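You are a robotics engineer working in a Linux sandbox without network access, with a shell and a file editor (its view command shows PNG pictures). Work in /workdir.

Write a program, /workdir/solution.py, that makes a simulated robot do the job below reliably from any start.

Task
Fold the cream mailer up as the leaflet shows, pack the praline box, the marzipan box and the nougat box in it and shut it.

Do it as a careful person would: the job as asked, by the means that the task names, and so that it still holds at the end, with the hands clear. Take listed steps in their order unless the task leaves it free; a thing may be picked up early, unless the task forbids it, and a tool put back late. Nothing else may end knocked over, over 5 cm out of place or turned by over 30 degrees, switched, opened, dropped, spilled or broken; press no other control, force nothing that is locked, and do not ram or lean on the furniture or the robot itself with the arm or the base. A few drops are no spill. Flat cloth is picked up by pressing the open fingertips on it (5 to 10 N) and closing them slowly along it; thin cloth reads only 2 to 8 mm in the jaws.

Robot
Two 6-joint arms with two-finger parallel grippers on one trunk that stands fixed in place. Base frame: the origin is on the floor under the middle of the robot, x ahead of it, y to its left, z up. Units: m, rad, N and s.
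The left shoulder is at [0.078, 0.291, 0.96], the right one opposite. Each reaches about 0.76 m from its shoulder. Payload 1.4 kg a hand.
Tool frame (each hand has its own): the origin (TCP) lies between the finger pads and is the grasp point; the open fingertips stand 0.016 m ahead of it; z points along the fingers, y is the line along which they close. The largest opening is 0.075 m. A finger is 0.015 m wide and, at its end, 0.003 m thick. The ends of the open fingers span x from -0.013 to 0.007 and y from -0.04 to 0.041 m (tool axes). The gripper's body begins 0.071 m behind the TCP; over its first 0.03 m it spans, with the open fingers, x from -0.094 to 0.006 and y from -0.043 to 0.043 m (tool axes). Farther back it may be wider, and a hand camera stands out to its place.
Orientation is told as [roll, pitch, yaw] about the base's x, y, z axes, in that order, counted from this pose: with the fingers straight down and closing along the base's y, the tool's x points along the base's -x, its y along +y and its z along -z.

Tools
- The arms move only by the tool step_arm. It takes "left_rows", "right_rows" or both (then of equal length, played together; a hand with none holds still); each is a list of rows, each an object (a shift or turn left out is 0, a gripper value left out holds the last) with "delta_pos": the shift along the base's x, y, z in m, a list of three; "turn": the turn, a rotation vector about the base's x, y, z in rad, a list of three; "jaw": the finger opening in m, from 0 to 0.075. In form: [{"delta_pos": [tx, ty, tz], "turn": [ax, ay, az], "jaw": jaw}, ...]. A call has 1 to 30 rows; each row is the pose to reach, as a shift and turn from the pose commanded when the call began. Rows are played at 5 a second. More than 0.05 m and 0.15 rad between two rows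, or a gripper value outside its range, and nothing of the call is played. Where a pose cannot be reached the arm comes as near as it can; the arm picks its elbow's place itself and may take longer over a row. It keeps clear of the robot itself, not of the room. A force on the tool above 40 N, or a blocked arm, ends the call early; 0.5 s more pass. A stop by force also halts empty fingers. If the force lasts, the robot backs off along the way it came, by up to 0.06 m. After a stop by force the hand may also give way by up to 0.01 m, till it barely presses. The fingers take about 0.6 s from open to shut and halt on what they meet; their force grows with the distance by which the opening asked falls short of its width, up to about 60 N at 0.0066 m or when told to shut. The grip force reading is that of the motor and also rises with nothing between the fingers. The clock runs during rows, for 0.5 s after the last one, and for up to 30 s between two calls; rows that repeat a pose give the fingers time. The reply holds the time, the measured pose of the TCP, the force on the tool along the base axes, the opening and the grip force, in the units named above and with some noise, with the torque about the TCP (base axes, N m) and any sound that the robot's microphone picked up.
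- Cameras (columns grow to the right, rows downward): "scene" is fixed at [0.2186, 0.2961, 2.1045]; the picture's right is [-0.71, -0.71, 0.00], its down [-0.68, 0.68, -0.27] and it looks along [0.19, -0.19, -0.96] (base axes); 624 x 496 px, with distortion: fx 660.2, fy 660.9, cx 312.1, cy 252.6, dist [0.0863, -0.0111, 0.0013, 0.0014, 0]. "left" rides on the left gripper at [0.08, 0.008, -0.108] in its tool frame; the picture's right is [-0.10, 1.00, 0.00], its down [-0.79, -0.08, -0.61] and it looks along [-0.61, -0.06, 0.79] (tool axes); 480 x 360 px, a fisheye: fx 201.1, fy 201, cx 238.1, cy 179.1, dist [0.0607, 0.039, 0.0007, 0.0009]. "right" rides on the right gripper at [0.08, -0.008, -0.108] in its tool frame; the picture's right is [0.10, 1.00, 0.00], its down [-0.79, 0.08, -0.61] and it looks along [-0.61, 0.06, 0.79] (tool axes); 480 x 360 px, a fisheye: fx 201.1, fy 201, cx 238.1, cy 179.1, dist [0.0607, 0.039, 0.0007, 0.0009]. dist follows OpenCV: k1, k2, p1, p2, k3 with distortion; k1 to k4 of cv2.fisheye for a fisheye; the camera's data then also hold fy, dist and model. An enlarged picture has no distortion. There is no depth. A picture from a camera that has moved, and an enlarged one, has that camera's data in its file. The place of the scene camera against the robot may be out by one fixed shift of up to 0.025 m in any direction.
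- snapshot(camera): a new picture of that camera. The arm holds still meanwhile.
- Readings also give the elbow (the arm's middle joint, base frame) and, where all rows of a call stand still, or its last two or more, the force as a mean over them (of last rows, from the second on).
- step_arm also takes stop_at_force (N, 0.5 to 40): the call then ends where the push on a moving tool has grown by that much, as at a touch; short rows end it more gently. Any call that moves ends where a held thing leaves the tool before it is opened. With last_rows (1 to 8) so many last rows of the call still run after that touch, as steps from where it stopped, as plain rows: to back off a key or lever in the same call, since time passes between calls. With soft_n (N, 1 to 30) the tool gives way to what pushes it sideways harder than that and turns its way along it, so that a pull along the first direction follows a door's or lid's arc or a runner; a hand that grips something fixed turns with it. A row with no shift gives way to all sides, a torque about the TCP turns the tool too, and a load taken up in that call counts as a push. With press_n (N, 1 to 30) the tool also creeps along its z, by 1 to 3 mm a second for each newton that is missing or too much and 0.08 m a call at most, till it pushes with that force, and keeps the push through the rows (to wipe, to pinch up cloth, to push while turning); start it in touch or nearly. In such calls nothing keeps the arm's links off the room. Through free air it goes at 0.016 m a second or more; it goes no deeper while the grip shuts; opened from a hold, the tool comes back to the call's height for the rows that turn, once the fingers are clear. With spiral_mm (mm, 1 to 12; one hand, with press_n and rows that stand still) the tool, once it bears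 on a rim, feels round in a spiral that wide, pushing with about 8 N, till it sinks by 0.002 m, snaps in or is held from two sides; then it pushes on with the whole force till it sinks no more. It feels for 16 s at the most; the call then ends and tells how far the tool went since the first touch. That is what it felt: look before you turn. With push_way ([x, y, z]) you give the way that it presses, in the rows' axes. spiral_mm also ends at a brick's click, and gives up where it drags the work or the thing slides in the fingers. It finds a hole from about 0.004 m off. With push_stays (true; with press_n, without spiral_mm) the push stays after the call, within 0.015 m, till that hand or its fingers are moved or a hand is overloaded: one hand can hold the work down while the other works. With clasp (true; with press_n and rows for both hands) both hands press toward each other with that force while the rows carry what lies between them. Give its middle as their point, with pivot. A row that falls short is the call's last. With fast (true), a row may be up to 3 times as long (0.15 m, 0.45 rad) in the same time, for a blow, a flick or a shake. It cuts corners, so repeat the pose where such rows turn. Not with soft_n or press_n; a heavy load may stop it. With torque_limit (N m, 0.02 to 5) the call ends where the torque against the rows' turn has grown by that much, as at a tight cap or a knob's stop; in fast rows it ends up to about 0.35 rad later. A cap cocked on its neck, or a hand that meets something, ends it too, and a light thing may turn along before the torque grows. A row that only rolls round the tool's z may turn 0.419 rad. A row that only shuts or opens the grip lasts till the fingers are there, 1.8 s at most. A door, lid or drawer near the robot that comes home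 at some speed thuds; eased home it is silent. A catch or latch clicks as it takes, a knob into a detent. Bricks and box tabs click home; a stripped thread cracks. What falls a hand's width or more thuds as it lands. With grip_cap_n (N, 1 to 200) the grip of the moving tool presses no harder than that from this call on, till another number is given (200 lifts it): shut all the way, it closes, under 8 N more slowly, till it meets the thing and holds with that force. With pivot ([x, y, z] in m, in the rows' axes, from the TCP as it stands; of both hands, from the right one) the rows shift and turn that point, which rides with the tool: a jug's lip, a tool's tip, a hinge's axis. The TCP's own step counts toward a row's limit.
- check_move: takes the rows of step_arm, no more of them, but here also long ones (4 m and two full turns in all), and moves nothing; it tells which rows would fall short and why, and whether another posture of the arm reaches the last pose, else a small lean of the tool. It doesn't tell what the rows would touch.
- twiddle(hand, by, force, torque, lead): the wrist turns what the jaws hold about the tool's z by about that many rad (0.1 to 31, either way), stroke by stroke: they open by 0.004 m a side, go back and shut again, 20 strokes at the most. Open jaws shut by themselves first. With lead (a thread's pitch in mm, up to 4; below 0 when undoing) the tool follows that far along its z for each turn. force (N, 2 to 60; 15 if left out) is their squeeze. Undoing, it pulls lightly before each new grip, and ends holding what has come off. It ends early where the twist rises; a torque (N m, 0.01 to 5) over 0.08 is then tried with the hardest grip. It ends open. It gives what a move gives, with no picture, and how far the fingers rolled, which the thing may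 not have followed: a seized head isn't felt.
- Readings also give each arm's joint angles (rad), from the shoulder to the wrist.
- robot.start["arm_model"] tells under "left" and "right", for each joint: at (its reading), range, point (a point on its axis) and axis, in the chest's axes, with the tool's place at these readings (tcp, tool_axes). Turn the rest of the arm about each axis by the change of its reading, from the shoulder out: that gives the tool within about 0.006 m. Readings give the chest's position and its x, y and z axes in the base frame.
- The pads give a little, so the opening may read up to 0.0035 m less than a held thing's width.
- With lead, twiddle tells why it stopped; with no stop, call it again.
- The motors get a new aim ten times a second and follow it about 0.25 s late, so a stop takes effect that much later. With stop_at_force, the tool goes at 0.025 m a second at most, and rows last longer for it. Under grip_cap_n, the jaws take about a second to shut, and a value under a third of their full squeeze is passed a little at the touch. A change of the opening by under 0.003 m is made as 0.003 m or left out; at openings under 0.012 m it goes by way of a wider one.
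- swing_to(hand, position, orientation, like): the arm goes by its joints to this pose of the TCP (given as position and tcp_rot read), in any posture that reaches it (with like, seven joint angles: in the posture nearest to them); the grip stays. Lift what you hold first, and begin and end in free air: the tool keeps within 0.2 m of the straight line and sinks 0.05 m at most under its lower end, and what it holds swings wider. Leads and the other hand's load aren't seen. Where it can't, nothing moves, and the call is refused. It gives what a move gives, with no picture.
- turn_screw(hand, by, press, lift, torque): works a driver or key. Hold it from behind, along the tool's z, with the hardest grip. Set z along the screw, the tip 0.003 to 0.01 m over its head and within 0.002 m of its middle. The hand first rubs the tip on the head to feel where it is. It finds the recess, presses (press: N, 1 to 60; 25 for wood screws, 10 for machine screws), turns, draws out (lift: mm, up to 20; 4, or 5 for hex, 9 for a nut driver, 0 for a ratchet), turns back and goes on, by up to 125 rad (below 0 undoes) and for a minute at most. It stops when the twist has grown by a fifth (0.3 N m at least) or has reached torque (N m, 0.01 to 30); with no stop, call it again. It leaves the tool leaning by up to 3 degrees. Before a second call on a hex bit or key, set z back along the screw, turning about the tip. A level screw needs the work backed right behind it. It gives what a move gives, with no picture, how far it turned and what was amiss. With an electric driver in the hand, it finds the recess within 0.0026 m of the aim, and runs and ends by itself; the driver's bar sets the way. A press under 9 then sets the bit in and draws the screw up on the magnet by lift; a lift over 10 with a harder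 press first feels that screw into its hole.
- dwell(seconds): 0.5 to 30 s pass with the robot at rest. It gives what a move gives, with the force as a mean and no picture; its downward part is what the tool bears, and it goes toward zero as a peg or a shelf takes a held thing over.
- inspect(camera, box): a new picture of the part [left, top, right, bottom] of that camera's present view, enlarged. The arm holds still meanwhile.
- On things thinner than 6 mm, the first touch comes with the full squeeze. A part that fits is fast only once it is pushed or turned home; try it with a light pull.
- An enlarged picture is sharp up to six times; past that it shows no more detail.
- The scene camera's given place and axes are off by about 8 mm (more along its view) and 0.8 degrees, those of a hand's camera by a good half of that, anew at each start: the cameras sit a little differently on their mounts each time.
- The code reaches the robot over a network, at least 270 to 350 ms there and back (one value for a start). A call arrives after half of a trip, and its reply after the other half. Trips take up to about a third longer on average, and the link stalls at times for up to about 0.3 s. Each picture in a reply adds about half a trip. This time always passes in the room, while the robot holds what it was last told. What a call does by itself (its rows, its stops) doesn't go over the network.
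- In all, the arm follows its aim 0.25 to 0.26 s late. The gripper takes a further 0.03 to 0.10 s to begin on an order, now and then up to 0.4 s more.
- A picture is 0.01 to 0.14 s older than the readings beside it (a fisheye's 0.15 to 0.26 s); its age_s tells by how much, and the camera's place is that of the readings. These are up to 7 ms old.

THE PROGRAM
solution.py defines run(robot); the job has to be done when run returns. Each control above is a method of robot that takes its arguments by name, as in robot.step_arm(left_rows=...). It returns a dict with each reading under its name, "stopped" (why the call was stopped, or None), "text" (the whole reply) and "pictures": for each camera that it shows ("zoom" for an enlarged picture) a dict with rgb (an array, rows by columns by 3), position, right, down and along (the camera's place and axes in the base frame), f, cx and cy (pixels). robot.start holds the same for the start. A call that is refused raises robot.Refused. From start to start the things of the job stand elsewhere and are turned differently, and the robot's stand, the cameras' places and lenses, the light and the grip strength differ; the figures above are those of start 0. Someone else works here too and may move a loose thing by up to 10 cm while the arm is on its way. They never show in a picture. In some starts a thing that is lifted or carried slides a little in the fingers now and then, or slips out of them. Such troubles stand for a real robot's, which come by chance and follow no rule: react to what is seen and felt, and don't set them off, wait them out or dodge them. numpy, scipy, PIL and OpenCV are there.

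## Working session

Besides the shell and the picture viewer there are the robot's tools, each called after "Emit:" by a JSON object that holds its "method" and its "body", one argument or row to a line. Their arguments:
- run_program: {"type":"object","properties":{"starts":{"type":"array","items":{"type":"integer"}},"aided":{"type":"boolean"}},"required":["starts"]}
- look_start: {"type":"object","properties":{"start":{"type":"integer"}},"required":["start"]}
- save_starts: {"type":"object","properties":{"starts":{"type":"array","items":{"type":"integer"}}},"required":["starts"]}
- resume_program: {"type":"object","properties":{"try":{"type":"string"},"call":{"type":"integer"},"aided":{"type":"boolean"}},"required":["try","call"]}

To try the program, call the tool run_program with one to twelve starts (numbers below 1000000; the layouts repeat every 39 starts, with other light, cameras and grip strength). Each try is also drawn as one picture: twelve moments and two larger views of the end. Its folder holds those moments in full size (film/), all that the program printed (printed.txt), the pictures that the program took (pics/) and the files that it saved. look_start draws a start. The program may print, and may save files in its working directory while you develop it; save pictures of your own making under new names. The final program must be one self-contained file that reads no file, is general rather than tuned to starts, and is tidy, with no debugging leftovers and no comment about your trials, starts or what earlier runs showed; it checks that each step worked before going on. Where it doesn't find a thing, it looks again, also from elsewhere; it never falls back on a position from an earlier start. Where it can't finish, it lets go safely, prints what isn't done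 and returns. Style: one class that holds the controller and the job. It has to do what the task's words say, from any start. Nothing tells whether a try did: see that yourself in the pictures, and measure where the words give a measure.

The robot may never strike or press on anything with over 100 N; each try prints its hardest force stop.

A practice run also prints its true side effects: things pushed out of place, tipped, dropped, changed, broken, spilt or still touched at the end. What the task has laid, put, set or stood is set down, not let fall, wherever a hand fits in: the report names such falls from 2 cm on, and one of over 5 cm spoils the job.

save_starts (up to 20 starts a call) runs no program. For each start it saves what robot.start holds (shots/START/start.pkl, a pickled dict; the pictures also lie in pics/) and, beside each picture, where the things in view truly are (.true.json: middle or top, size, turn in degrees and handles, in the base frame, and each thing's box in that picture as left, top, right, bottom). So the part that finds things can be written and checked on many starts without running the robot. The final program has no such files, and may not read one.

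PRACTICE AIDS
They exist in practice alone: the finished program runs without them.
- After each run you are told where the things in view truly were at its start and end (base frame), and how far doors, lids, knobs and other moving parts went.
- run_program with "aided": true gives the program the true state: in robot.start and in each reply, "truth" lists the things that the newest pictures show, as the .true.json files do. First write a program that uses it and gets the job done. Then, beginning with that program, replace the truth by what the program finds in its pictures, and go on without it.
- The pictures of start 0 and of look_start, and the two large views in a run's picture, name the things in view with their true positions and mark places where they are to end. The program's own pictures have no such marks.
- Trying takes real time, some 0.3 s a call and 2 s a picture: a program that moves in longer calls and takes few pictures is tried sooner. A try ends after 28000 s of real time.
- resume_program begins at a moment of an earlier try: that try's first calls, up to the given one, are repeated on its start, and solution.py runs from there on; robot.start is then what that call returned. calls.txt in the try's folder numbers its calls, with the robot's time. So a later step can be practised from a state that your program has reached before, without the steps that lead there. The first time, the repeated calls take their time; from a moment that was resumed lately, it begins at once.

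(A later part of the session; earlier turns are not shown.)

```bash
cd /workdir; sed -n 882,1500p dev/job.py
```

```text
    # ---- keeping clear ----

    def scene(self, folds, place=None, tip=("front", 0.0)):
        """The panels' frames with these crease angles, at this place, with the floor tipped up about a crease."""
        state = self.state.copy()
        state[PLACE] = state[PLACE] if place is None else place
        for name, angle in folds.items():
            state[FOLD][NAMES.index(name)] = np.radians(angle)
        (rots, shifts), k = self.frames(state), NAMES.index(tip[0])
        hinge, rot = rots[0] @ HINGES[k] + shifts[0], turn(-np.radians(tip[1]) * rots[0] @ AXES[k])
        return rot @ rots, hinge + (shifts - hinge) @ rot.T

    def body(self, hand, q, jaw):
        """Points on the hand and the forearm."""
        place, axes = self.true_pose(hand, q)
        joints = self.forward(hand, q)[2]
        centres = np.r_[np.linspace(joints[2], joints[3], 6), joints[4:]]
        return np.r_[place + (HAND + jaw * HAND_SIDE) @ axes.T, (centres[:, None] + 0.042 * BALL).reshape(-1, 3)]

    def obstacle(self, hand):
        return cKDTree(self.body(hand, self.last[hand]["q"], self.last[hand]["jaw"]))

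    def room(self, points, scene, touch, other, least=-np.inf):
        """The least spare distance in mm, up to a roomy one. touch tells, by panel, how much of the fingers may meet it."""
        (rots, shifts), reach = scene, FROM_TIP[:len(points)]
        spare = min(ROOMY, (points[reach >= touch.get("table", 0), 2].min() - TABLE) * 1000 - 4)
        if other is not None and spare >= least:
            spare = min(spare, other.query(points[::2], eps=0.1, distance_upper_bound=(22 + ROOMY) / 1000)[0].min() * 1000 - 22)
        if spare < least:
            return spare
        heights = points @ rots[:, :, 2].T - (shifts * rots[:, :, 2]).sum(1)
        near, panel = np.nonzero((np.abs(heights) < (5 + ROOMY) / 1000) & (reach[:, None] >= [touch.get(name, 0) for name in NAMES]))
        local = np.einsum("ni,nij->nj", points[near] - shifts[panel], rots[panel])
        spare = np.hypot(look_up(GAPS, local, panel) / 2, local[:, 2] * 1000).min(initial=spare + 5) - 5
        low, high = points.min(0) - 0.025, points.max(0) + 0.025
        for name, (centre, yaw, half) in self.blocks.items():
            extent = np.abs(frame := turn(UP * yaw)) @ half
            if (centre + extent > low).all() and (centre - extent < high).all():
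                beyond = np.abs(frame.T @ (points[reach >= touch.get(name, 0)] - centre).T) - half[:, None]
                spare = min(spare, beyond.max(0).min() * 1000 - (3 if name in TREATS else 8))
        return spare

    def slack(self, hand, q):
        """How far the joints are from their stops, on a scale like that of the room."""
        limits = self.chain[hand]["limits"]
        return 70 * (np.minimum(q - limits[:, 0], limits[:, 1] - q) - (0.1, 0.1, 0.2, 0.08, 0.15, 0.08)).min()

    def rehearse(self, hand, aims, other=None, least=0.0):
        """The spare room at each aim, up to the first that cannot be taken, and the arm's points there."""
        q, spares, bodies, least, before = self.chain[hand]["rest"], [], [], max(least, 0), None
        for aim in aims:
            place = aim["point"] - aim["axes"] @ aim["at"]
            glove = place + (HAND + aim["jaw"] * HAND_SIDE) @ aim["axes"].T
            if aim["axes"][2, 2] > 0.35 or self.room(glove, aim["scene"], aim.get("touch", {}), other, least) < least:
                break
            q, possible = self.joints_for(hand, place, aim["axes"], q)
            if not possible or self.slack(hand, q) < 0:
                break
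            points = self.body(hand, q, aim["jaw"])
            steps = [points]
            if aim["scene"] is before:
                steps += list(np.linspace(bodies[-1], points, 2 + int(np.abs(points - bodies[-1]).max() / 0.011))[1:-1])
            spare, before = min(self.room(step, aim["scene"], aim.get("touch", {}), other) for step in steps), aim["scene"]
            if spare < 0:
                break
            spares.append(min(spare, self.slack(hand, q)))
            bodies.append(points)
        return spares, bodies

    def go_to(self, hand, aim):
        """Bring the hand to the aim through free air, by the shortest way that is clear."""
        def detours(axes):
            return [np.zeros(3), 0.06 * UP, -0.06 * axes[:, 2], 0.13 * UP, 0.08 * UP - 0.09 * axes[:, 2]]

        place, axes = self.true_pose(hand, self.last[hand]["q"])
        scene, other, best = self.scene({}), self.obstacle(OTHER[hand]), (np.inf, [dict(aim, swing=True)])
        middle = (place + aim["point"]) / 2
        vias = [None] + [np.array([middle[0] + x, middle[1] - SIGN[hand] * y, TABLE + z]) for x, y, z in VIAS]
        for via, (rise, fall) in product(vias, sorted(product(detours(axes), detours(aim["axes"])), key=np.linalg.norm)):
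            if best[0] < 3 or via is not None and np.linalg.norm([rise, fall]) > 0.1:
                continue
            way = [dict(point=place + axes @ TIP + rise)] * bool(rise.any())
            way += [] if via is None else [dict(point=via, axes=self.leant(hand, via), swing=True)]
            way += [dict(aim, point=aim["point"] + fall, swing=True)] + [aim] * bool(fall.any())
            try:
                rows = self.plan(hand, way, 30)
            except Setback:
                continue
            joints, cost = np.concatenate([np.linspace(a["q"], b["q"], 3)[1:] for a, b in zip(rows, rows[1:])]), 0.01 * len(rows)
            for i, q in enumerate(joints):
                wanted = min(1.5 * i, 1.5 * (len(joints) - 1 - i), 9)
                cost += max(0, wanted - self.room(self.body(hand, q, rows[1 + i // 2]["jaw"]), scene, aim.get("touch", {}) if wanted < 9 else {}, other))
                if cost > best[0]:
                    break
            else:
                best = (cost, way)
        if best[0] > 40: print('  tight way', hand, round(best[0], 0))
        self.travel({hand: best[1]})

    def vantage(self, hand, target, far, ahead, aside, spin=0):
        """An aim from which the open hand looks at the target from so far off, back and outward by about these angles, or None."""
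        across, scene = unit(np.cross(target - self.chain[hand]["points"][0], UP)), self.scene({})
        for lean, squint in sorted(product((0, 8, -8, 16, -16, 24, -24, 32, 40), (0, 12, 24, 34)), key=lambda way: np.hypot(way[0], way[1] / 2)):
            line, axes = (turn(across * np.radians(lean)) @ turn(np.radians([SIGN[hand] * angle, -ahead, 0]))
                          @ turn(UP * np.radians(SIGN[hand] * spin)) @ DOWNWARD for angle in (aside, max(aside - squint, 0)))
            aim = dict(point=target - far * line[:, 2], axes=axes, at=TIP, jaw=0.075, scene=scene)
            if aim["point"][2] > TABLE + 0.08 and sum(self.rehearse(hand, [aim], self.obstacle(OTHER[hand]))[0]) > 8:
                return aim
        return None

    def park(self, hand, first=0):
        """Stand off to the hand's own side, with the camera on the mailer."""
        rots, shifts = self.scene({})
        middle = ((rots[EDGE_PANEL] @ EDGE_POINT[..., None])[..., 0] + shifts[EDGE_PANEL]).mean(0)
        for way in (PARKS * 2)[first:]:
            aim = self.vantage(hand, middle, *way)
            if aim:
                return self.go_to(hand, aim)
        raise Setback(f"the {hand} hand finds no place to look from")

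    # ---- keeping track of things ----

    def survey(self):
        """Find the blank, learn each arm's errors from pictures of it, and find what stands round it."""
        self.travel({hand: [self.lookout(0.3, -0.4 * SIGN[hand], 0)] for hand in HANDS})
        for hand in HANDS:
            self.calibrate(hand)
        self.take_bearings(self.snap("left"))
        views = []
        for spot in ((0.31, 0.3, -4), (0.4, 0.17, 35)):
            self.travel({"left": [self.lookout(*spot)]})
            views.append(self.snap("left"))
        self.table_edge = self.find_table_edge(views)
        leaflet = self.find_leaflet(views[-1])
        if leaflet:
            self.blocks["leaflet"] = leaflet
        self.park("left")
        for name in TREATS:
            if name not in self.blocks:
                self.find_treat(name)
        frame = turn(UP * self.blocks["marzipan box"][1])
        spots = np.array([self.blocks[name][0] for name in TREATS]) @ frame
        self.blocks["board"] = (frame @ np.r_[(spots.min(0) + spots.max(0))[:2] / 2, TABLE + BOARD / 2], self.blocks["marzipan box"][1],
                                np.r_[np.ptp(spots, axis=0)[:2] / 2 + (0.043, 0.07), BOARD / 2])
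        self.look()

    @staticmethod
    def lookout(x, y, lean):
        return dict(point=np.array([x, y, TABLE + 0.25]), axes=turn(np.radians([0, -lean, 0])) @ DOWNWARD, jaw=0.075, swing=True)

    def overview(self):
        """Roughly where the flat blank lies, by the scene camera or else by the left hand's."""
        found = []
        for spot in [None] + LOOKOUTS:
            if spot:
                self.travel({"left": [self.lookout(*spot)], "right": [self.lookout(0.3, -0.4, 0)]})
            found += [self.search_blank(self.snap(camera)) for camera in (("scene", "left") if spot else ("scene",))]
            score, place = max(found, key=lambda result: result[0])
            print('blank', round(score, 2), g(place * [1000, 1000, 57.3]), end=' ')
            if score > 0.3 - 0.03 * len(found):
                return place
        raise Setback("the mailer is nowhere to be seen")

    def calibrate(self, hand):
        """Picture the flat blank from several postures of the arm, until it has lain still meanwhile and the pictures fit."""
        for _ in range(4):
            self.state[PLACE] = before = self.overview()
            views = []
            for way in SURVEY_WAYS:
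                aim = self.vantage(hand, self.world(np.array([0, 50, 0])) - (0.02, 0.04 * SIGN[hand], 0), *way)
                if aim:
                    self.go_to(hand, aim)
                    views.append(self.snap(hand))
            self.park(hand)
            views.insert(0, self.snap(hand))
            if self.apart(before, self.overview()) < 0.02:
                print(hand, len(views), 'seat', round(self.seat_camera(hand, views), 2), end=' ')
                self.loosen(50, 20)
                for _ in range(2):
                    views = [view for view in views if not self.take_bearings(view)]
                print()
                if len(views) < 3:
                    return
        raise Setback(f"the {hand} hand's pictures do not fit the blank")

    def take_bearings(self, view):
        """Refine the estimate on a picture of the flat blank, however far off the arm's errors still put it."""
        view["place"], view["axes"] = self.camera_pose(view, self.state)
        (score, place), before, start = self.search_blank(view, self.state[PLACE]), (self.state.copy(), self.cov.copy()), self.state.copy()
        if score > 0.1:
            start[PLACE] = place
        fit = self.track([view], (16, 10, 6, 4, 2.5, 2), start)
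        print(f'{score:.2f}/{fit:.2f}', end=' ')
        if fit < 0.5:
            self.state, self.cov = before
        return fit >= 0.5

    @staticmethod
    def apart(first, second):
        """How far two places of the mailer put its parts from each other."""
        return np.linalg.norm(np.r_[first[:2] - second[:2], 0.12 * wrapped(first[2] - second[2])])

    def locate(self, views):
        """Find the mailer's place and creases in these pictures, whether or not the last step came off. Gives the fit."""
        expected, found = (self.state.copy(), self.cov.copy()), []
        free = np.array([name not in self.latched for name in NAMES]) & ~self.led()
        change = (self.state[FOLD] - self.seen) * free
        doubt = np.maximum(np.abs(change) / 2.5, np.radians(np.where(free, 5, 2.5)) * (np.abs(self.state[FOLD]) > 0.1))
        doubt = np.sqrt(np.maximum(doubt ** 2 - np.diag(self.cov)[FOLD], 0)) * [name not in self.latched for name in NAMES]
        chained = np.abs(change[PARENTS]).max() > 0.45
        for shift, yaw, share in ((6, 3, 1.0), (36, 10, 0.8)):
            for undone in (0, 0.5, 1) if chained else (0,):
                self.state, self.cov = expected[0].copy(), expected[1].copy()
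                self.state[FOLD] -= undone * change
                self.loosen(shift, yaw, np.degrees(doubt))
                fit = self.track(views, start=self.search(views))
                found.append((share * self.support(views, self.state)[0] - 8 * (undone > 0), fit, self.state, self.cov))
            _, fit, self.state, self.cov = max(found, key=lambda result: result[0])
            if fit > 0.55:
                break
        if fit < 0.3:
            self.state, self.cov = expected
            return fit
        self.seen = self.state[FOLD].copy()
        self.rests.update({name: self.fold(name) for name, led in zip(NAMES, self.led()) if not led})
        rots, shifts = self.scene({})
        for hand, (name, _) in self.held.items():
            (place, axes), k = self.true_pose(hand, self.last[hand]["q"]), NAMES.index(name)
            self.held[hand] = name, ((place + axes @ TIP - shifts[k]) @ rots[k], rots[k].T @ axes)
        return fit

    def led(self):
        """Which creases lie between the floor and a pinched panel."""
        return CARRIES[:, [NAMES.index(name) for name, _ in self.held.values()]].any(1)

    def glance(self, hand):
        """Check on the mailer from where the hand is."""
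        expected = self.state[PLACE].copy()
        if self.locate([self.snap(hand)]) < 0.2 or self.apart(expected, self.state[PLACE]) > 0.025:
            raise Setback("the mailer is not where it was")

    def look(self):
        """Stand off with the free hands and see how the mailer is, from elsewhere if need be."""
        free = sorted(set(HANDS) - set(self.held), key=lambda hand: self.pose(hand)[0][2])
        for first in range(len(PARKS)):
            for hand in free:
                self.park(hand, first)
            if self.locate([self.snap(hand) for hand in free]) > 0.3:
                return
            self.loosen(20, 8, [10 * (name not in self.latched and abs(self.fold(name)) > 6) for name in NAMES])
        raise Setback("the mailer cannot be made out")

    def spot_treat(self, view, name):
        """Note where this picture shows a treat's box, if it does."""
        score, centre, yaw = self.search_treat(view, name, TABLE + 0.022)
        old = self.blocks.get(name)
        moved = old is not None and np.linalg.norm((centre - old[0])[:2]) > 0.02
        height = TABLE + TREATS[name][2] + BOARD * (not moved) if moved or old is None else old[0][2]
        clear, centre, yaw = self.fit_treat([view], name, np.r_[centre[:2], height], yaw)
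        print(f'{name[:3]} {score:.2f}/{clear:.2f}', end=' ')
        if score > 0.3 and clear > 0.35:
            self.blocks[name] = (centre, yaw, np.array(TREATS[name]))
            return True
        return False

    def find_treat(self, name):
< truncated lines 267-377 >
...ay."""
        other, best = cKDTree(np.concatenate(bodies + [np.zeros((1, 3))])), (0.0, None)
        for grasp in self.pinches(name):
            spares, bodies = self.rehearse(hand, [self.on_panel(name, grasp, scene, 0.003) for scene in scenes], other)
            come = len(spares) == len(scenes) and self.bodies(hand, [self.on_panel(name, grasp, start, OPEN, back) for back in (0, 0.022, self.clear_of(name))])
            if come:
                best = max(best, (min(come[0], *spares) + 300 * min(0.065, other.query(bodies[0])[0].min()), grasp), key=lambda way: way[0])
        if best[1] is None:
            raise Setback(f"the {hand} hand cannot take the {name}")
        return best[1]

    @staticmethod
    def clear_of(name):
        """How far behind a pinch the fingers are clear of the card."""
        return 0.085 if name == "lid" else 0.045

    def pinch(self, hand, name, grasp):
        self.go_to(hand, self.on_panel(name, grasp, self.scene({}), OPEN, self.clear_of(name)))
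        self.glance(hand)
        scene = self.scene({})
        self.steer(hand, [self.on_panel(name, grasp, scene, OPEN, back) for back in (self.clear_of(name), 0)], pace=12)
        self.held[hand] = name, grasp
        self.move({hand: [self.on_panel(name, grasp, scene, 0.008, rows=3, ease=True), self.on_panel(name, grasp, scene, rows=5)]}, trimmed=True)
        self.check_pinch(hand)

    def gripping(self, hand):
        return self.reading[hand + "_width"] > 0.001

    def check_pinch(self, hand):
        if not self.gripping(hand):
            raise Setback(f"the {hand} hand does not have the {self.held[hand][0]}")

    def holding(self, hand, scene, press=0.0, **more):
        return self.on_panel(*self.held[hand], scene, load=np.r_[-press * UP, 0, 0, 0], **more)

    def lead(self, hand, path, press=0.0, stay=0):
        """Lead the creases along the course by the pinched panel, and stay at its end for so many seconds."""
        (name, grasp), aims = self.held[hand], []
        for count, folds in enumerate(path, 1):
            aim = self.on_panel(name, grasp, self.scene(folds), folds=folds)
            aims.append(dict(aim, load=self.effort(name, aim, folds, self.at_rest(path[:count]), press)))
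        self.steer(hand, aims, 4, 10, within=4, tries=stay)
        if stay:
            self.move({hand: [dict(aims[-1], rows=5 * stay)]}, trimmed=True)
        self.rests.update(self.at_rest(path))
        self.check_pinch(hand)

    def relax(self, hand):
        """Ease the creases back to where they rest."""
        self.lead(hand, self.course({name: self.rests[name] for name, led in zip(NAMES, self.led()) if led}))

    def tow(self, hand, goal):
        """Draw the mailer over the table by the pinched panel."""
        places = self.route(goal)
        aims = [self.on_panel(*self.held[hand], self.scene({}, place), load=self.last[hand]["load"]) for place in places]
        self.move({hand: aims + [dict(aims[-1], rows=2)]}, 15)
        self.state[PLACE] = places[-1]
        self.check_pinch(hand)

    def release(self, hand):
        (name, grasp), scene = self.held.pop(hand), self.scene({})
        self.move({hand: [self.on_panel(name, grasp, scene, OPEN, rows=4), self.on_panel(name, grasp, scene, OPEN, self.clear_of(name))]}, 12)

    # ---- moving the mailer ----

    def leeway(self, places):
        """For each place of the mailer, how far it keeps from the things round it, in mm."""
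        card = self.edge_points(*self.scene({}, np.zeros(3)), UP, slice(None, None, 4))[0]
        points = (card[:, 0] + 1j * card[:, 1]) * np.exp(1j * places[:, 2:]) + places[:, :2] @ [[1], [1j]]
        spare = (np.minimum(points.real.mean(1) - 0.02, places[:, 0] + 0.03) - self.table_edge) * 1000
        for centre, yaw, half in self.blocks.values():
            near = (points - centre[:2] @ [1, 1j]) * np.exp(-1j * yaw)
            beside = np.maximum(np.abs(near.real) - half[0], np.abs(near.imag) - half[1])
            spare = np.minimum(spare, np.maximum(beside, card[:, 2] - centre[2] - half[2]).min(1) * 1000)
        return spare

    def suppose(self, places, plan):
        """The first of these places at which the plan can be made, and that plan."""
        state, last = self.state.copy(), dict(self.last)
        for place in places:
            self.state[PLACE] = place
            try:
                return place, plan()
            except Setback:
                continue
            finally:
                self.state, self.last = state.copy(), dict(last)
        raise Setback("the hands find no place where they can work on the mailer")

    def places_near(self, x, y, yaw, inset=0.06):
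        """Free places for the standing mailer, so far in from the table's edge; the nearest to this one first."""
        steps = np.array(list(product((0, -0.025, 0.025, -0.05), (0, 0.04, -0.04, 0.08, 0.12, 0.16, 0.2), (0, -10, 10, -20))))
        steps = steps[np.argsort(np.linalg.norm(steps / (0.025, 0.05, 9), axis=1), kind="stable")]
        places = (steps + (x, y, yaw)) * (1, 1, np.pi / 180)
        return places[(self.leeway(places) > 15) & (places[:, 0] > self.table_edge + inset)][:14]

    def flat_places(self):
        """Free places at which the right hand reaches the wing and can lead it over; the best first."""
        wanted = np.clip(self.table_edge + 0.07, 0.335, 0.365)
        places = np.array([(x, y, np.radians(-107 - (x - 0.325) * 200)) for x in np.arange(0.315, 0.38, 0.01) for y in np.arange(0.16, 0.33, 0.02)])
        cost = np.hypot(2 * (places[:, 0] - wanted), places[:, 1] - 0.2) + 0.01 * np.maximum(25 - self.leeway(places), 0)
        return places[np.argsort(cost)[:8]]

    def arrange(self, plan, places):
        """Make the plan, after bringing the mailer to the first of the places that allows it if it cannot be made here."""
        for _ in range(10):
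            try:
                return self.suppose([self.state[PLACE].copy()], plan)[1]
            except Setback:
                self.bring(self.suppose(places(), plan)[0])
                self.look()
        raise Setback("the mailer does not come to where the hands can work on it")

    def bring(self, goal):
        """Take the mailer toward this place: by a wall or wing if one can be pinched, else by pressing on it."""
        scenes = [self.scene({}, place) for place in self.route(goal)[::-4]]
        ways = list(product(["front"] * (self.fold("front") > 50) + [side + " wing" for side in HANDS if self.fold("back") > 20], HANDS))
        for name, hand in ways:
            try:
                grasp = self.plan_grip(hand, name, self.scene({}), scenes, [])
            except Setback:
                continue
            self.pinch(hand, name, grasp)
            self.tow(hand, goal)
            return self.release(hand)
        self.slide(self.route(goal))

    def route(self, goal):
        """Places in small steps from the blank's present one to the goal, round what is in the way."""
        start, best = self.state[PLACE].copy(), (np.inf, None)
        start[2] = goal[2] + wrapped(start[2] - goal[2])
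        parts = np.linspace(0, 1, 13)[1:, None]
        for *shift, share in [(0, 0, 0.5)] + list(product(np.arange(-0.12, 0.121, 0.04), np.arange(-0.08, 0.161, 0.04), (0, 0.25, 0.5, 0.75, 1))):
            via = np.r_[(start[:2] + goal[:2]) / 2 + shift, start[2] + share * (goal[2] - start[2])]
            places = np.r_[[start], start + parts * (via - start), via + parts * (goal - via)]
            length = np.cumsum(np.r_[0, np.linalg.norm(np.diff(places, axis=0) * (1, 1, 0.15), axis=1)])
            if length[-1] < best[0]:
                spare = self.leeway(places)
                cost = length[-1] + 0.02 * np.maximum(min(25, spare[0], spare[-1]) - 3 - spare, 0).max()
                steps = np.linspace(0, length[-1], 2 + int(length[-1] / 0.012))
                if cost < best[0]:
                    best = (cost, np.array([np.interp(steps, length, column) for column in places.T]).T)
        return best[1]

    def slide(self, places, force=8.0):
        """Press the blank with both hands and draw it along as many of the places as they can follow."""
        spots = np.stack(np.meshgrid(np.arange(-0.2, 0.21, 0.02), np.arange(-0.1, 0.27, 0.02)), -1).reshape(-1, 2)
        raised = CARRIES[np.abs(self.state[FOLD]) > 0.15].any(0)
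        flat = BLANK * (GAPS[raised].min(0, initial=255) > 60)
        spots = spots[covered(flat, spots[:, None] + 0.016 * BALL[:, :2]).all(1)] @ [1, 1j]
        turns, middles = np.exp(1j * places[:, 2:]), places[:, :2] @ [[1], [1j]]
        tracks = spots * turns + middles
        tracks += SLIP * (tracks - tracks[0])
        under = (tracks - middles) / turns
        astray = ~covered(flat, np.stack([under.real, under.imag], -1)[:, :, None] + 0.01 * BALL[:, :2]).all(-1)
        strain = {}
        for hand in HANDS:
            far = np.abs(tracks - self.chain[hand]["points"][0][:2] @ [1, 1j])
            strain[hand] = np.max([(far - 0.44) / 0.16, (0.32 - far) / 0.08, astray * 2.0,
                                   (max(0.28, self.table_edge + 0.02) + 0.03 - tracks.real) / 0.03], 0)
        apart = tracks[:, :, None] - tracks[:, None]
        worst = np.maximum(np.maximum(strain["left"][:, :, None], strain["right"][:, None]),
                           np.maximum((0.25 - np.abs(apart)) / 0.07, (0.2 - apart.imag) / 0.08))
        worst = np.maximum.accumulate(worst)
        count = np.sum(worst.min((1, 2)) < 1)
        if count < 2:
            raise Setback("the hands cannot both reach the blank")
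        picks, ways = np.unravel_index(worst[count - 1].argmin(), worst.shape[1:]), {}
        for hand, pick in zip(HANDS, picks):
            track = np.c_[tracks[:count, pick].real, tracks[:count, pick].imag, np.full(count, TABLE + 0.004)]
            ways[hand] = [dict(point=point, axes=self.leant(hand, point), at=TIP, jaw=0.0,
                               load=np.r_[force * (0.4 * unit(step) - UP), 0, 0, 0])
                          for point, step in zip(track, np.gradient(track, axis=0) + 1e-9)]
        for hand in sorted(HANDS, key=lambda hand: -self.obstacle(OTHER[hand]).query(ways[hand][0]["point"] + 0.1 * UP)[0]):
            self.go_to(hand, dict(ways[hand][0], point=ways[hand][0]["point"] + 0.04 * UP, load=np.zeros(6)))
        self.move({hand: [dict(way[0], point=way[0]["point"] + 0.01 * UP, load=np.zeros(6), rows=3),
                          dict(way[0], load=np.r_[-force * UP, 0, 0, 0], rows=4)] for hand, way in ways.items()})
        self.move({hand: way + [dict(way[-1], rows=2), dict(way[-1], load=np.r_[-force * UP, 0, 0, 0], rows=2)]
                   for hand, way in ways.items()})
        self.let_go(*HANDS)
        self.loosen(500 * self.apart(places[0], places[count - 1]) ** 0.5 / 12, 5)
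        self.state[PLACE] = places[count - 1]

    def leant(self, hand, point):
        """Fingers down, with the wrist leant toward the shoulder by as much as the distance asks."""
        way = point - self.chain[hand]["points"][0]
        lean = np.interp(np.hypot(*way[:2]), (0.4, 0.48, 0.62), (0, 8, 36))
        return turn(UP * np.arctan2(way[1], way[0])) @ turn(np.radians([0, -lean, 0])) @ DOWNWARD

    # ---- the back and front walls ----

    def by_flap(self, name, axes, far, height, jaw=28, force=(0, 0), aside=0.0, **more):
        """An aim for the outer fingertip, so far out from a flat flap's crease and so high."""
        out, _, middle = outer_edge(name)
        return self.aim(middle + far * out + height * UP + aside * np.cross(UP, out), axes, jaw,
                        force[0] * out + force[1] * UP, at=(0, jaw / 2 * np.sign(axes[:, 1] @ out), 16),
                        scene=self.scene(more.get("folds", {})), touch={name: 70, "table": 12}, **more)

    def lift_by_edge(self, hand, name, axes, push):
        """Press one fingertip against a flat flap's cut edge and raise the flap by friction."""
        reach = outer_edge(name)[1]
        self.move({hand: [self.by_flap(name, axes, reach + 7, 25), self.by_flap(name, axes, reach + 7, 0, force=(0, -3), pace=5),
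                          self.by_flap(name, axes, reach + 7, 0, force=(0, -3), rows=2),
                          self.by_flap(name, axes, reach, 0, force=(-push, -4), rows=5)]})
        hinge, out, angle, extra = self.by_flap(name, axes, 0, 1.5), self.basis() @ outer_edge(name)[0], 0, 1.5
        for _ in range(9):
            goal, way = angle + 14, angle + 7
            aim = self.by_flap(name, axes, reach * cosd(goal), 1 + reach * sind(goal), rows=3, force=(
                -push * cosd(way) - extra * sind(way), -push * sind(way) + extra * cosd(way)))
            self.move({hand: [aim]})
            place, rot = self.pose(hand)
            offset = (place + rot @ aim["at"] - hinge["point"]) * 1000
            angle = np.degrees(np.arctan2(offset[2] - 2, offset @ out))
            extra = np.clip(extra + (goal - angle - 3) / 10, 0.5, 4.5)
            self.peak(hand, name, {name: angle})
            if angle > 43 or np.hypot(offset[2], offset @ out) < reach - 9:
                break
        angle = np.clip(angle, 20, 55)
        self.set_folds(self.at_rest([{name: angle}]))
        self.move({hand: [self.by_flap(name, axes, (reach + 3) * cosd(angle), (reach + 3) * sind(angle), rows=3),
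                          self.by_flap(name, axes, reach + 8, 35)]}, 10)

    def push_over(self, name, axes, first, last, aside=0.0):
        """Aims that hook one finger under a slightly raised flap and carry its edge round the crease."""
        out, reach, _ = outer_edge(name)
        lean = np.degrees(np.arctan2(-axes[:, 2] @ out, -axes[2, 2]))

        def at(angle, gap, pushing):
            turned = min(angle + lean, 90)
            far, beside = reach - 13 * sind(turned), 13 * cosd(turned) + 1.5 * sind(turned)
            force = pushing * SPRING[NAMES.index(name)] * np.radians(min(angle - first + 5, YIELD)) / far * 1000
            return self.by_flap(name, axes, far * cosd(angle) + beside * sind(angle) + gap, 1.5 + far * sind(angle) - beside * cosd(angle),
                                32, (-force * sind(angle), force * cosd(angle)), aside, pace=7, folds={name: angle})

        rest = self.at_rest([{name: last}])[name]
        come = [self.by_flap(name, axes, reach * cosd(first) + 8, reach * sind(first) + 15, 32, aside=aside, folds={name: first}), at(first, 9, 0)]
        work = [at(angle, -2 * cosd(min(angle + lean, 90)), 1) for angle in np.linspace(first, last, 2 + int((last - first) / 8))]
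        leave = [at(angle, 0, 0.5 * (angle > rest + 11)) for angle in np.linspace(last, rest, 2 + int((last - rest) / 12))[1:]]
        leave += [at(rest, 10, 0), self.by_flap(name, axes, reach * cosd(rest) + 12, reach + 20, 32, aside=aside, folds={name: rest})]
        return come, work, leave

    def bodies(self, hand, aims, other=None):
        """The least spare room along these aims and the arm's points, or None where one cannot be taken."""
```

```bash
cd /workdir; sed -n 1147,1259p dev/job.py
```

```text
    def find_treat(self, name):
        """Look for a treat's box where it was seen last, then all over the table; the other loose ones are noted too."""
        spots = [self.blocks[name][0][:2]] if name in self.blocks else []
        for x, y in spots + SEARCH_SPOTS:
            aim = self.vantage("right", np.array([x, y, TABLE]), 0.23, 12, 0)
            if aim:
                self.go_to("right", aim)
                view = self.snap("right")
                seen = [other for other in TREATS if other not in self.packed and self.spot_treat(view, other)]
                if name in seen:
                    return
        raise Setback(f"the {name} is nowhere to be seen")

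    # ---- ways of handling the card ----

    def course(self, *stops, step=8):
        """Crease angles in small steps from the present ones through the stops."""
        path = [{name: self.fold(name) for stop in stops for name in stop}]
        for stop in stops:
            start = path[-1]
            count = 1 + int(max(abs(angle - start[name]) for name, angle in stop.items()) / step)
            path += [{name: angle + (stop.get(name, angle) - angle) * (i + 1) / count for name, angle in start.items()}
                     for i in range(count)]
        return path

    def at_rest(self, path):
        """Where the creases spring back to after this course."""
        rests = {name: self.rests[name] for name in path[0]}
        for folds in path:
            for name, angle in folds.items():
                way = np.sign(angle - rests[name])
                if abs(angle - rests[name]) > ELASTIC:
                    rests[name] = way * max(way * rests[name], min(way * KEPT * (angle - way * ELASTIC), way * angle - ELASTIC))
        return rests

    def effort(self, name, aim, folds, rests, press):
        """The force and torque at a pinch that hold the creases bent and press the floor on the table."""
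        (rots, shifts), point, rows, wanted = aim["scene"], aim["point"], [], []
        for k in np.flatnonzero(CARRIES[1:, NAMES.index(name)]) + 1:
            hinge, axis = rots[k] @ HINGES[k] + shifts[k], rots[k] @ AXES[k]
            rows.append(np.r_[np.cross(axis, point - hinge), axis] / 0.01)
            bent = folds.get(NAMES[k], self.fold(NAMES[k])) - rests.get(NAMES[k], self.rests[NAMES[k]])
            wanted.append(SPRING[k] * np.radians(np.clip(bent, -YIELD, YIELD)) / 0.01)
        on_floor = np.block([[rots[0].T, np.zeros((3, 3))], [np.cross(rots[0].T, point - shifts[0]), rots[0].T]])
        spread = np.array([2, 2, 2, 0.25, 0.5, 0.15])
        rows = np.r_[rows, on_floor / spread[:, None], np.eye(6)[3:] / 0.4]
        return np.linalg.lstsq(rows, np.r_[wanted, 0, 0, -press / spread[2], np.zeros(6)])[0]

    @staticmethod
    def grasp(spot, into, side):
        """A pinch on the flat blank: the fingertips' spot and the tool's axes."""
        across = side * np.cross(UP, into)
        return np.array(spot), np.c_[across, np.cross(into, across), into]

    def pinches(self, name):
        """Ways to pinch a panel."""
        if name == "lid":
            for s, angle, v, side in product((1, -1), (0, 6, 12, 24, 36), (0.161, 0.169, 0.177), (1, -1)):
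                yield self.grasp((s * 0.068, v, 0), (-s * cosd(angle), -sind(angle), 0), side)
            return
        _, hinge, axis, outline = PANELS[name]
        outline, mask = np.array(outline) / 1000, MASKS[NAMES.index(name)]
        centre, out = (outline.min(0) + outline.max(0)) / 2, np.array([-axis[1], axis[0]])
        for angle in np.arange(-105, 106, 7.5):
            into = -turn(UP * np.radians(angle)) @ np.r_[out, 0]
            across = np.cross(UP, into)
            for share in (0, -0.14, 0.14, -0.28, 0.28):
                line = centre + across[:2] * share * np.ptp(outline @ across[:2]) - np.outer(np.arange(120) / 1000, into[:2])
                spot = line[np.argmin(covered(mask, line))] + 0.021 * into[:2]
                if covered(mask, spot + 0.008 * BALL[:, :2]).all() and (spot - np.array(hinge) / 1000) @ out > 0.018:
                    yield from (self.grasp(np.r_[spot, 0], into, side) for side in (1, -1))

    @staticmethod
    def on_panel(name, grasp, scene, jaw=0.0, back=0.0, **more):
        """An aim that rides with a panel, `back` behind the grasp along the fingers."""
        (spot, grip), rot, shift = grasp, scene[0][NAMES.index(name)], scene[1][NAMES.index(name)]
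        return dict(point=rot @ (spot - back * grip[:, 2]) + shift, axes=rot @ grip, at=TIP, jaw=jaw, scene=scene,
                    touch=dict.fromkeys([name] + [side + " wing" for side in HANDS if name == "lid"], 72), **more)

    def find_hold(self, hand, bodies, scenes, spots):
        """Aims for pressing the card down with the shut fingers, clear of the other arm's way."""
        other, best = cKDTree(np.concatenate(bodies + [self.obstacle(OTHER[hand]).data])), (-np.inf, None)
        for spot in spots:
            touch = {name: 14 for name, mask in zip(NAMES, MASKS) if covered(mask, np.array(spot) / 1000 + 0.02 * BALL[:, :2]).any()}
            touch["table"] = 14
            point = self.world(np.r_[spot, 4.0])
            away = (point - self.chain[hand]["points"][0])[:2]
            for way in HOLD_WAYS:
                cost = np.linalg.norm(np.subtract(spot, spots[0])) / 8 + max(0, np.hypot(*way[1:]) - 12) / 2.5
                axes = self.basis() @ self.attitude(*way)
                if 12 - cost <= best[0] or np.linalg.norm(away - 0.2 * axes[:2, 2]) > 0.52:
                    continue
                aim = dict(point=point, axes=axes, at=TIP, jaw=0.0, touch=touch)
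                aims = [dict(aim, scene=scene) for scene in scenes[::-1]] + [dict(aim, point=point + h * UP, scene=scenes[0]) for h in (0.02, 0.05)]
                spares = self.rehearse(hand, aims, other, best[0] + cost)[0]
                if len(spares) == len(aims) and min(spares) - cost > best[0]:
                    best = (min(spares) - cost, aim)
        if best[1] is None:
            raise Setback(f"the {hand} hand finds no spot to hold the mailer down")
        return best[1]

    def press(self, hand, aim, force):
        self.go_to(hand, dict(aim, point=aim["point"] + 0.05 * UP))
        self.move({hand: [dict(aim, point=aim["point"] + 0.01 * UP), dict(aim, load=np.r_[-force * UP, 0, 0, 0], pace=4)]}, 15)

    def let_go(self, *hands):
        """Take pressing fingers off the card."""
        tips = {hand: place + axes @ TIP for hand in hands for place, axes in [self.pose(hand)]}
        self.move({hand: [dict(point=tip + 0.004 * UP), dict(point=tip + 0.05 * UP)] for hand, tip in tips.items()}, 15)

    def plan_grip(self, hand, name, start, scenes, bodies):
        """The roomiest pinch on this panel that the hand can keep through the scenes, clear of the other arm's way."""
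        other, best = cKDTree(np.concatenate(bodies + [np.zeros((1, 3))])), (0.0, None)
```

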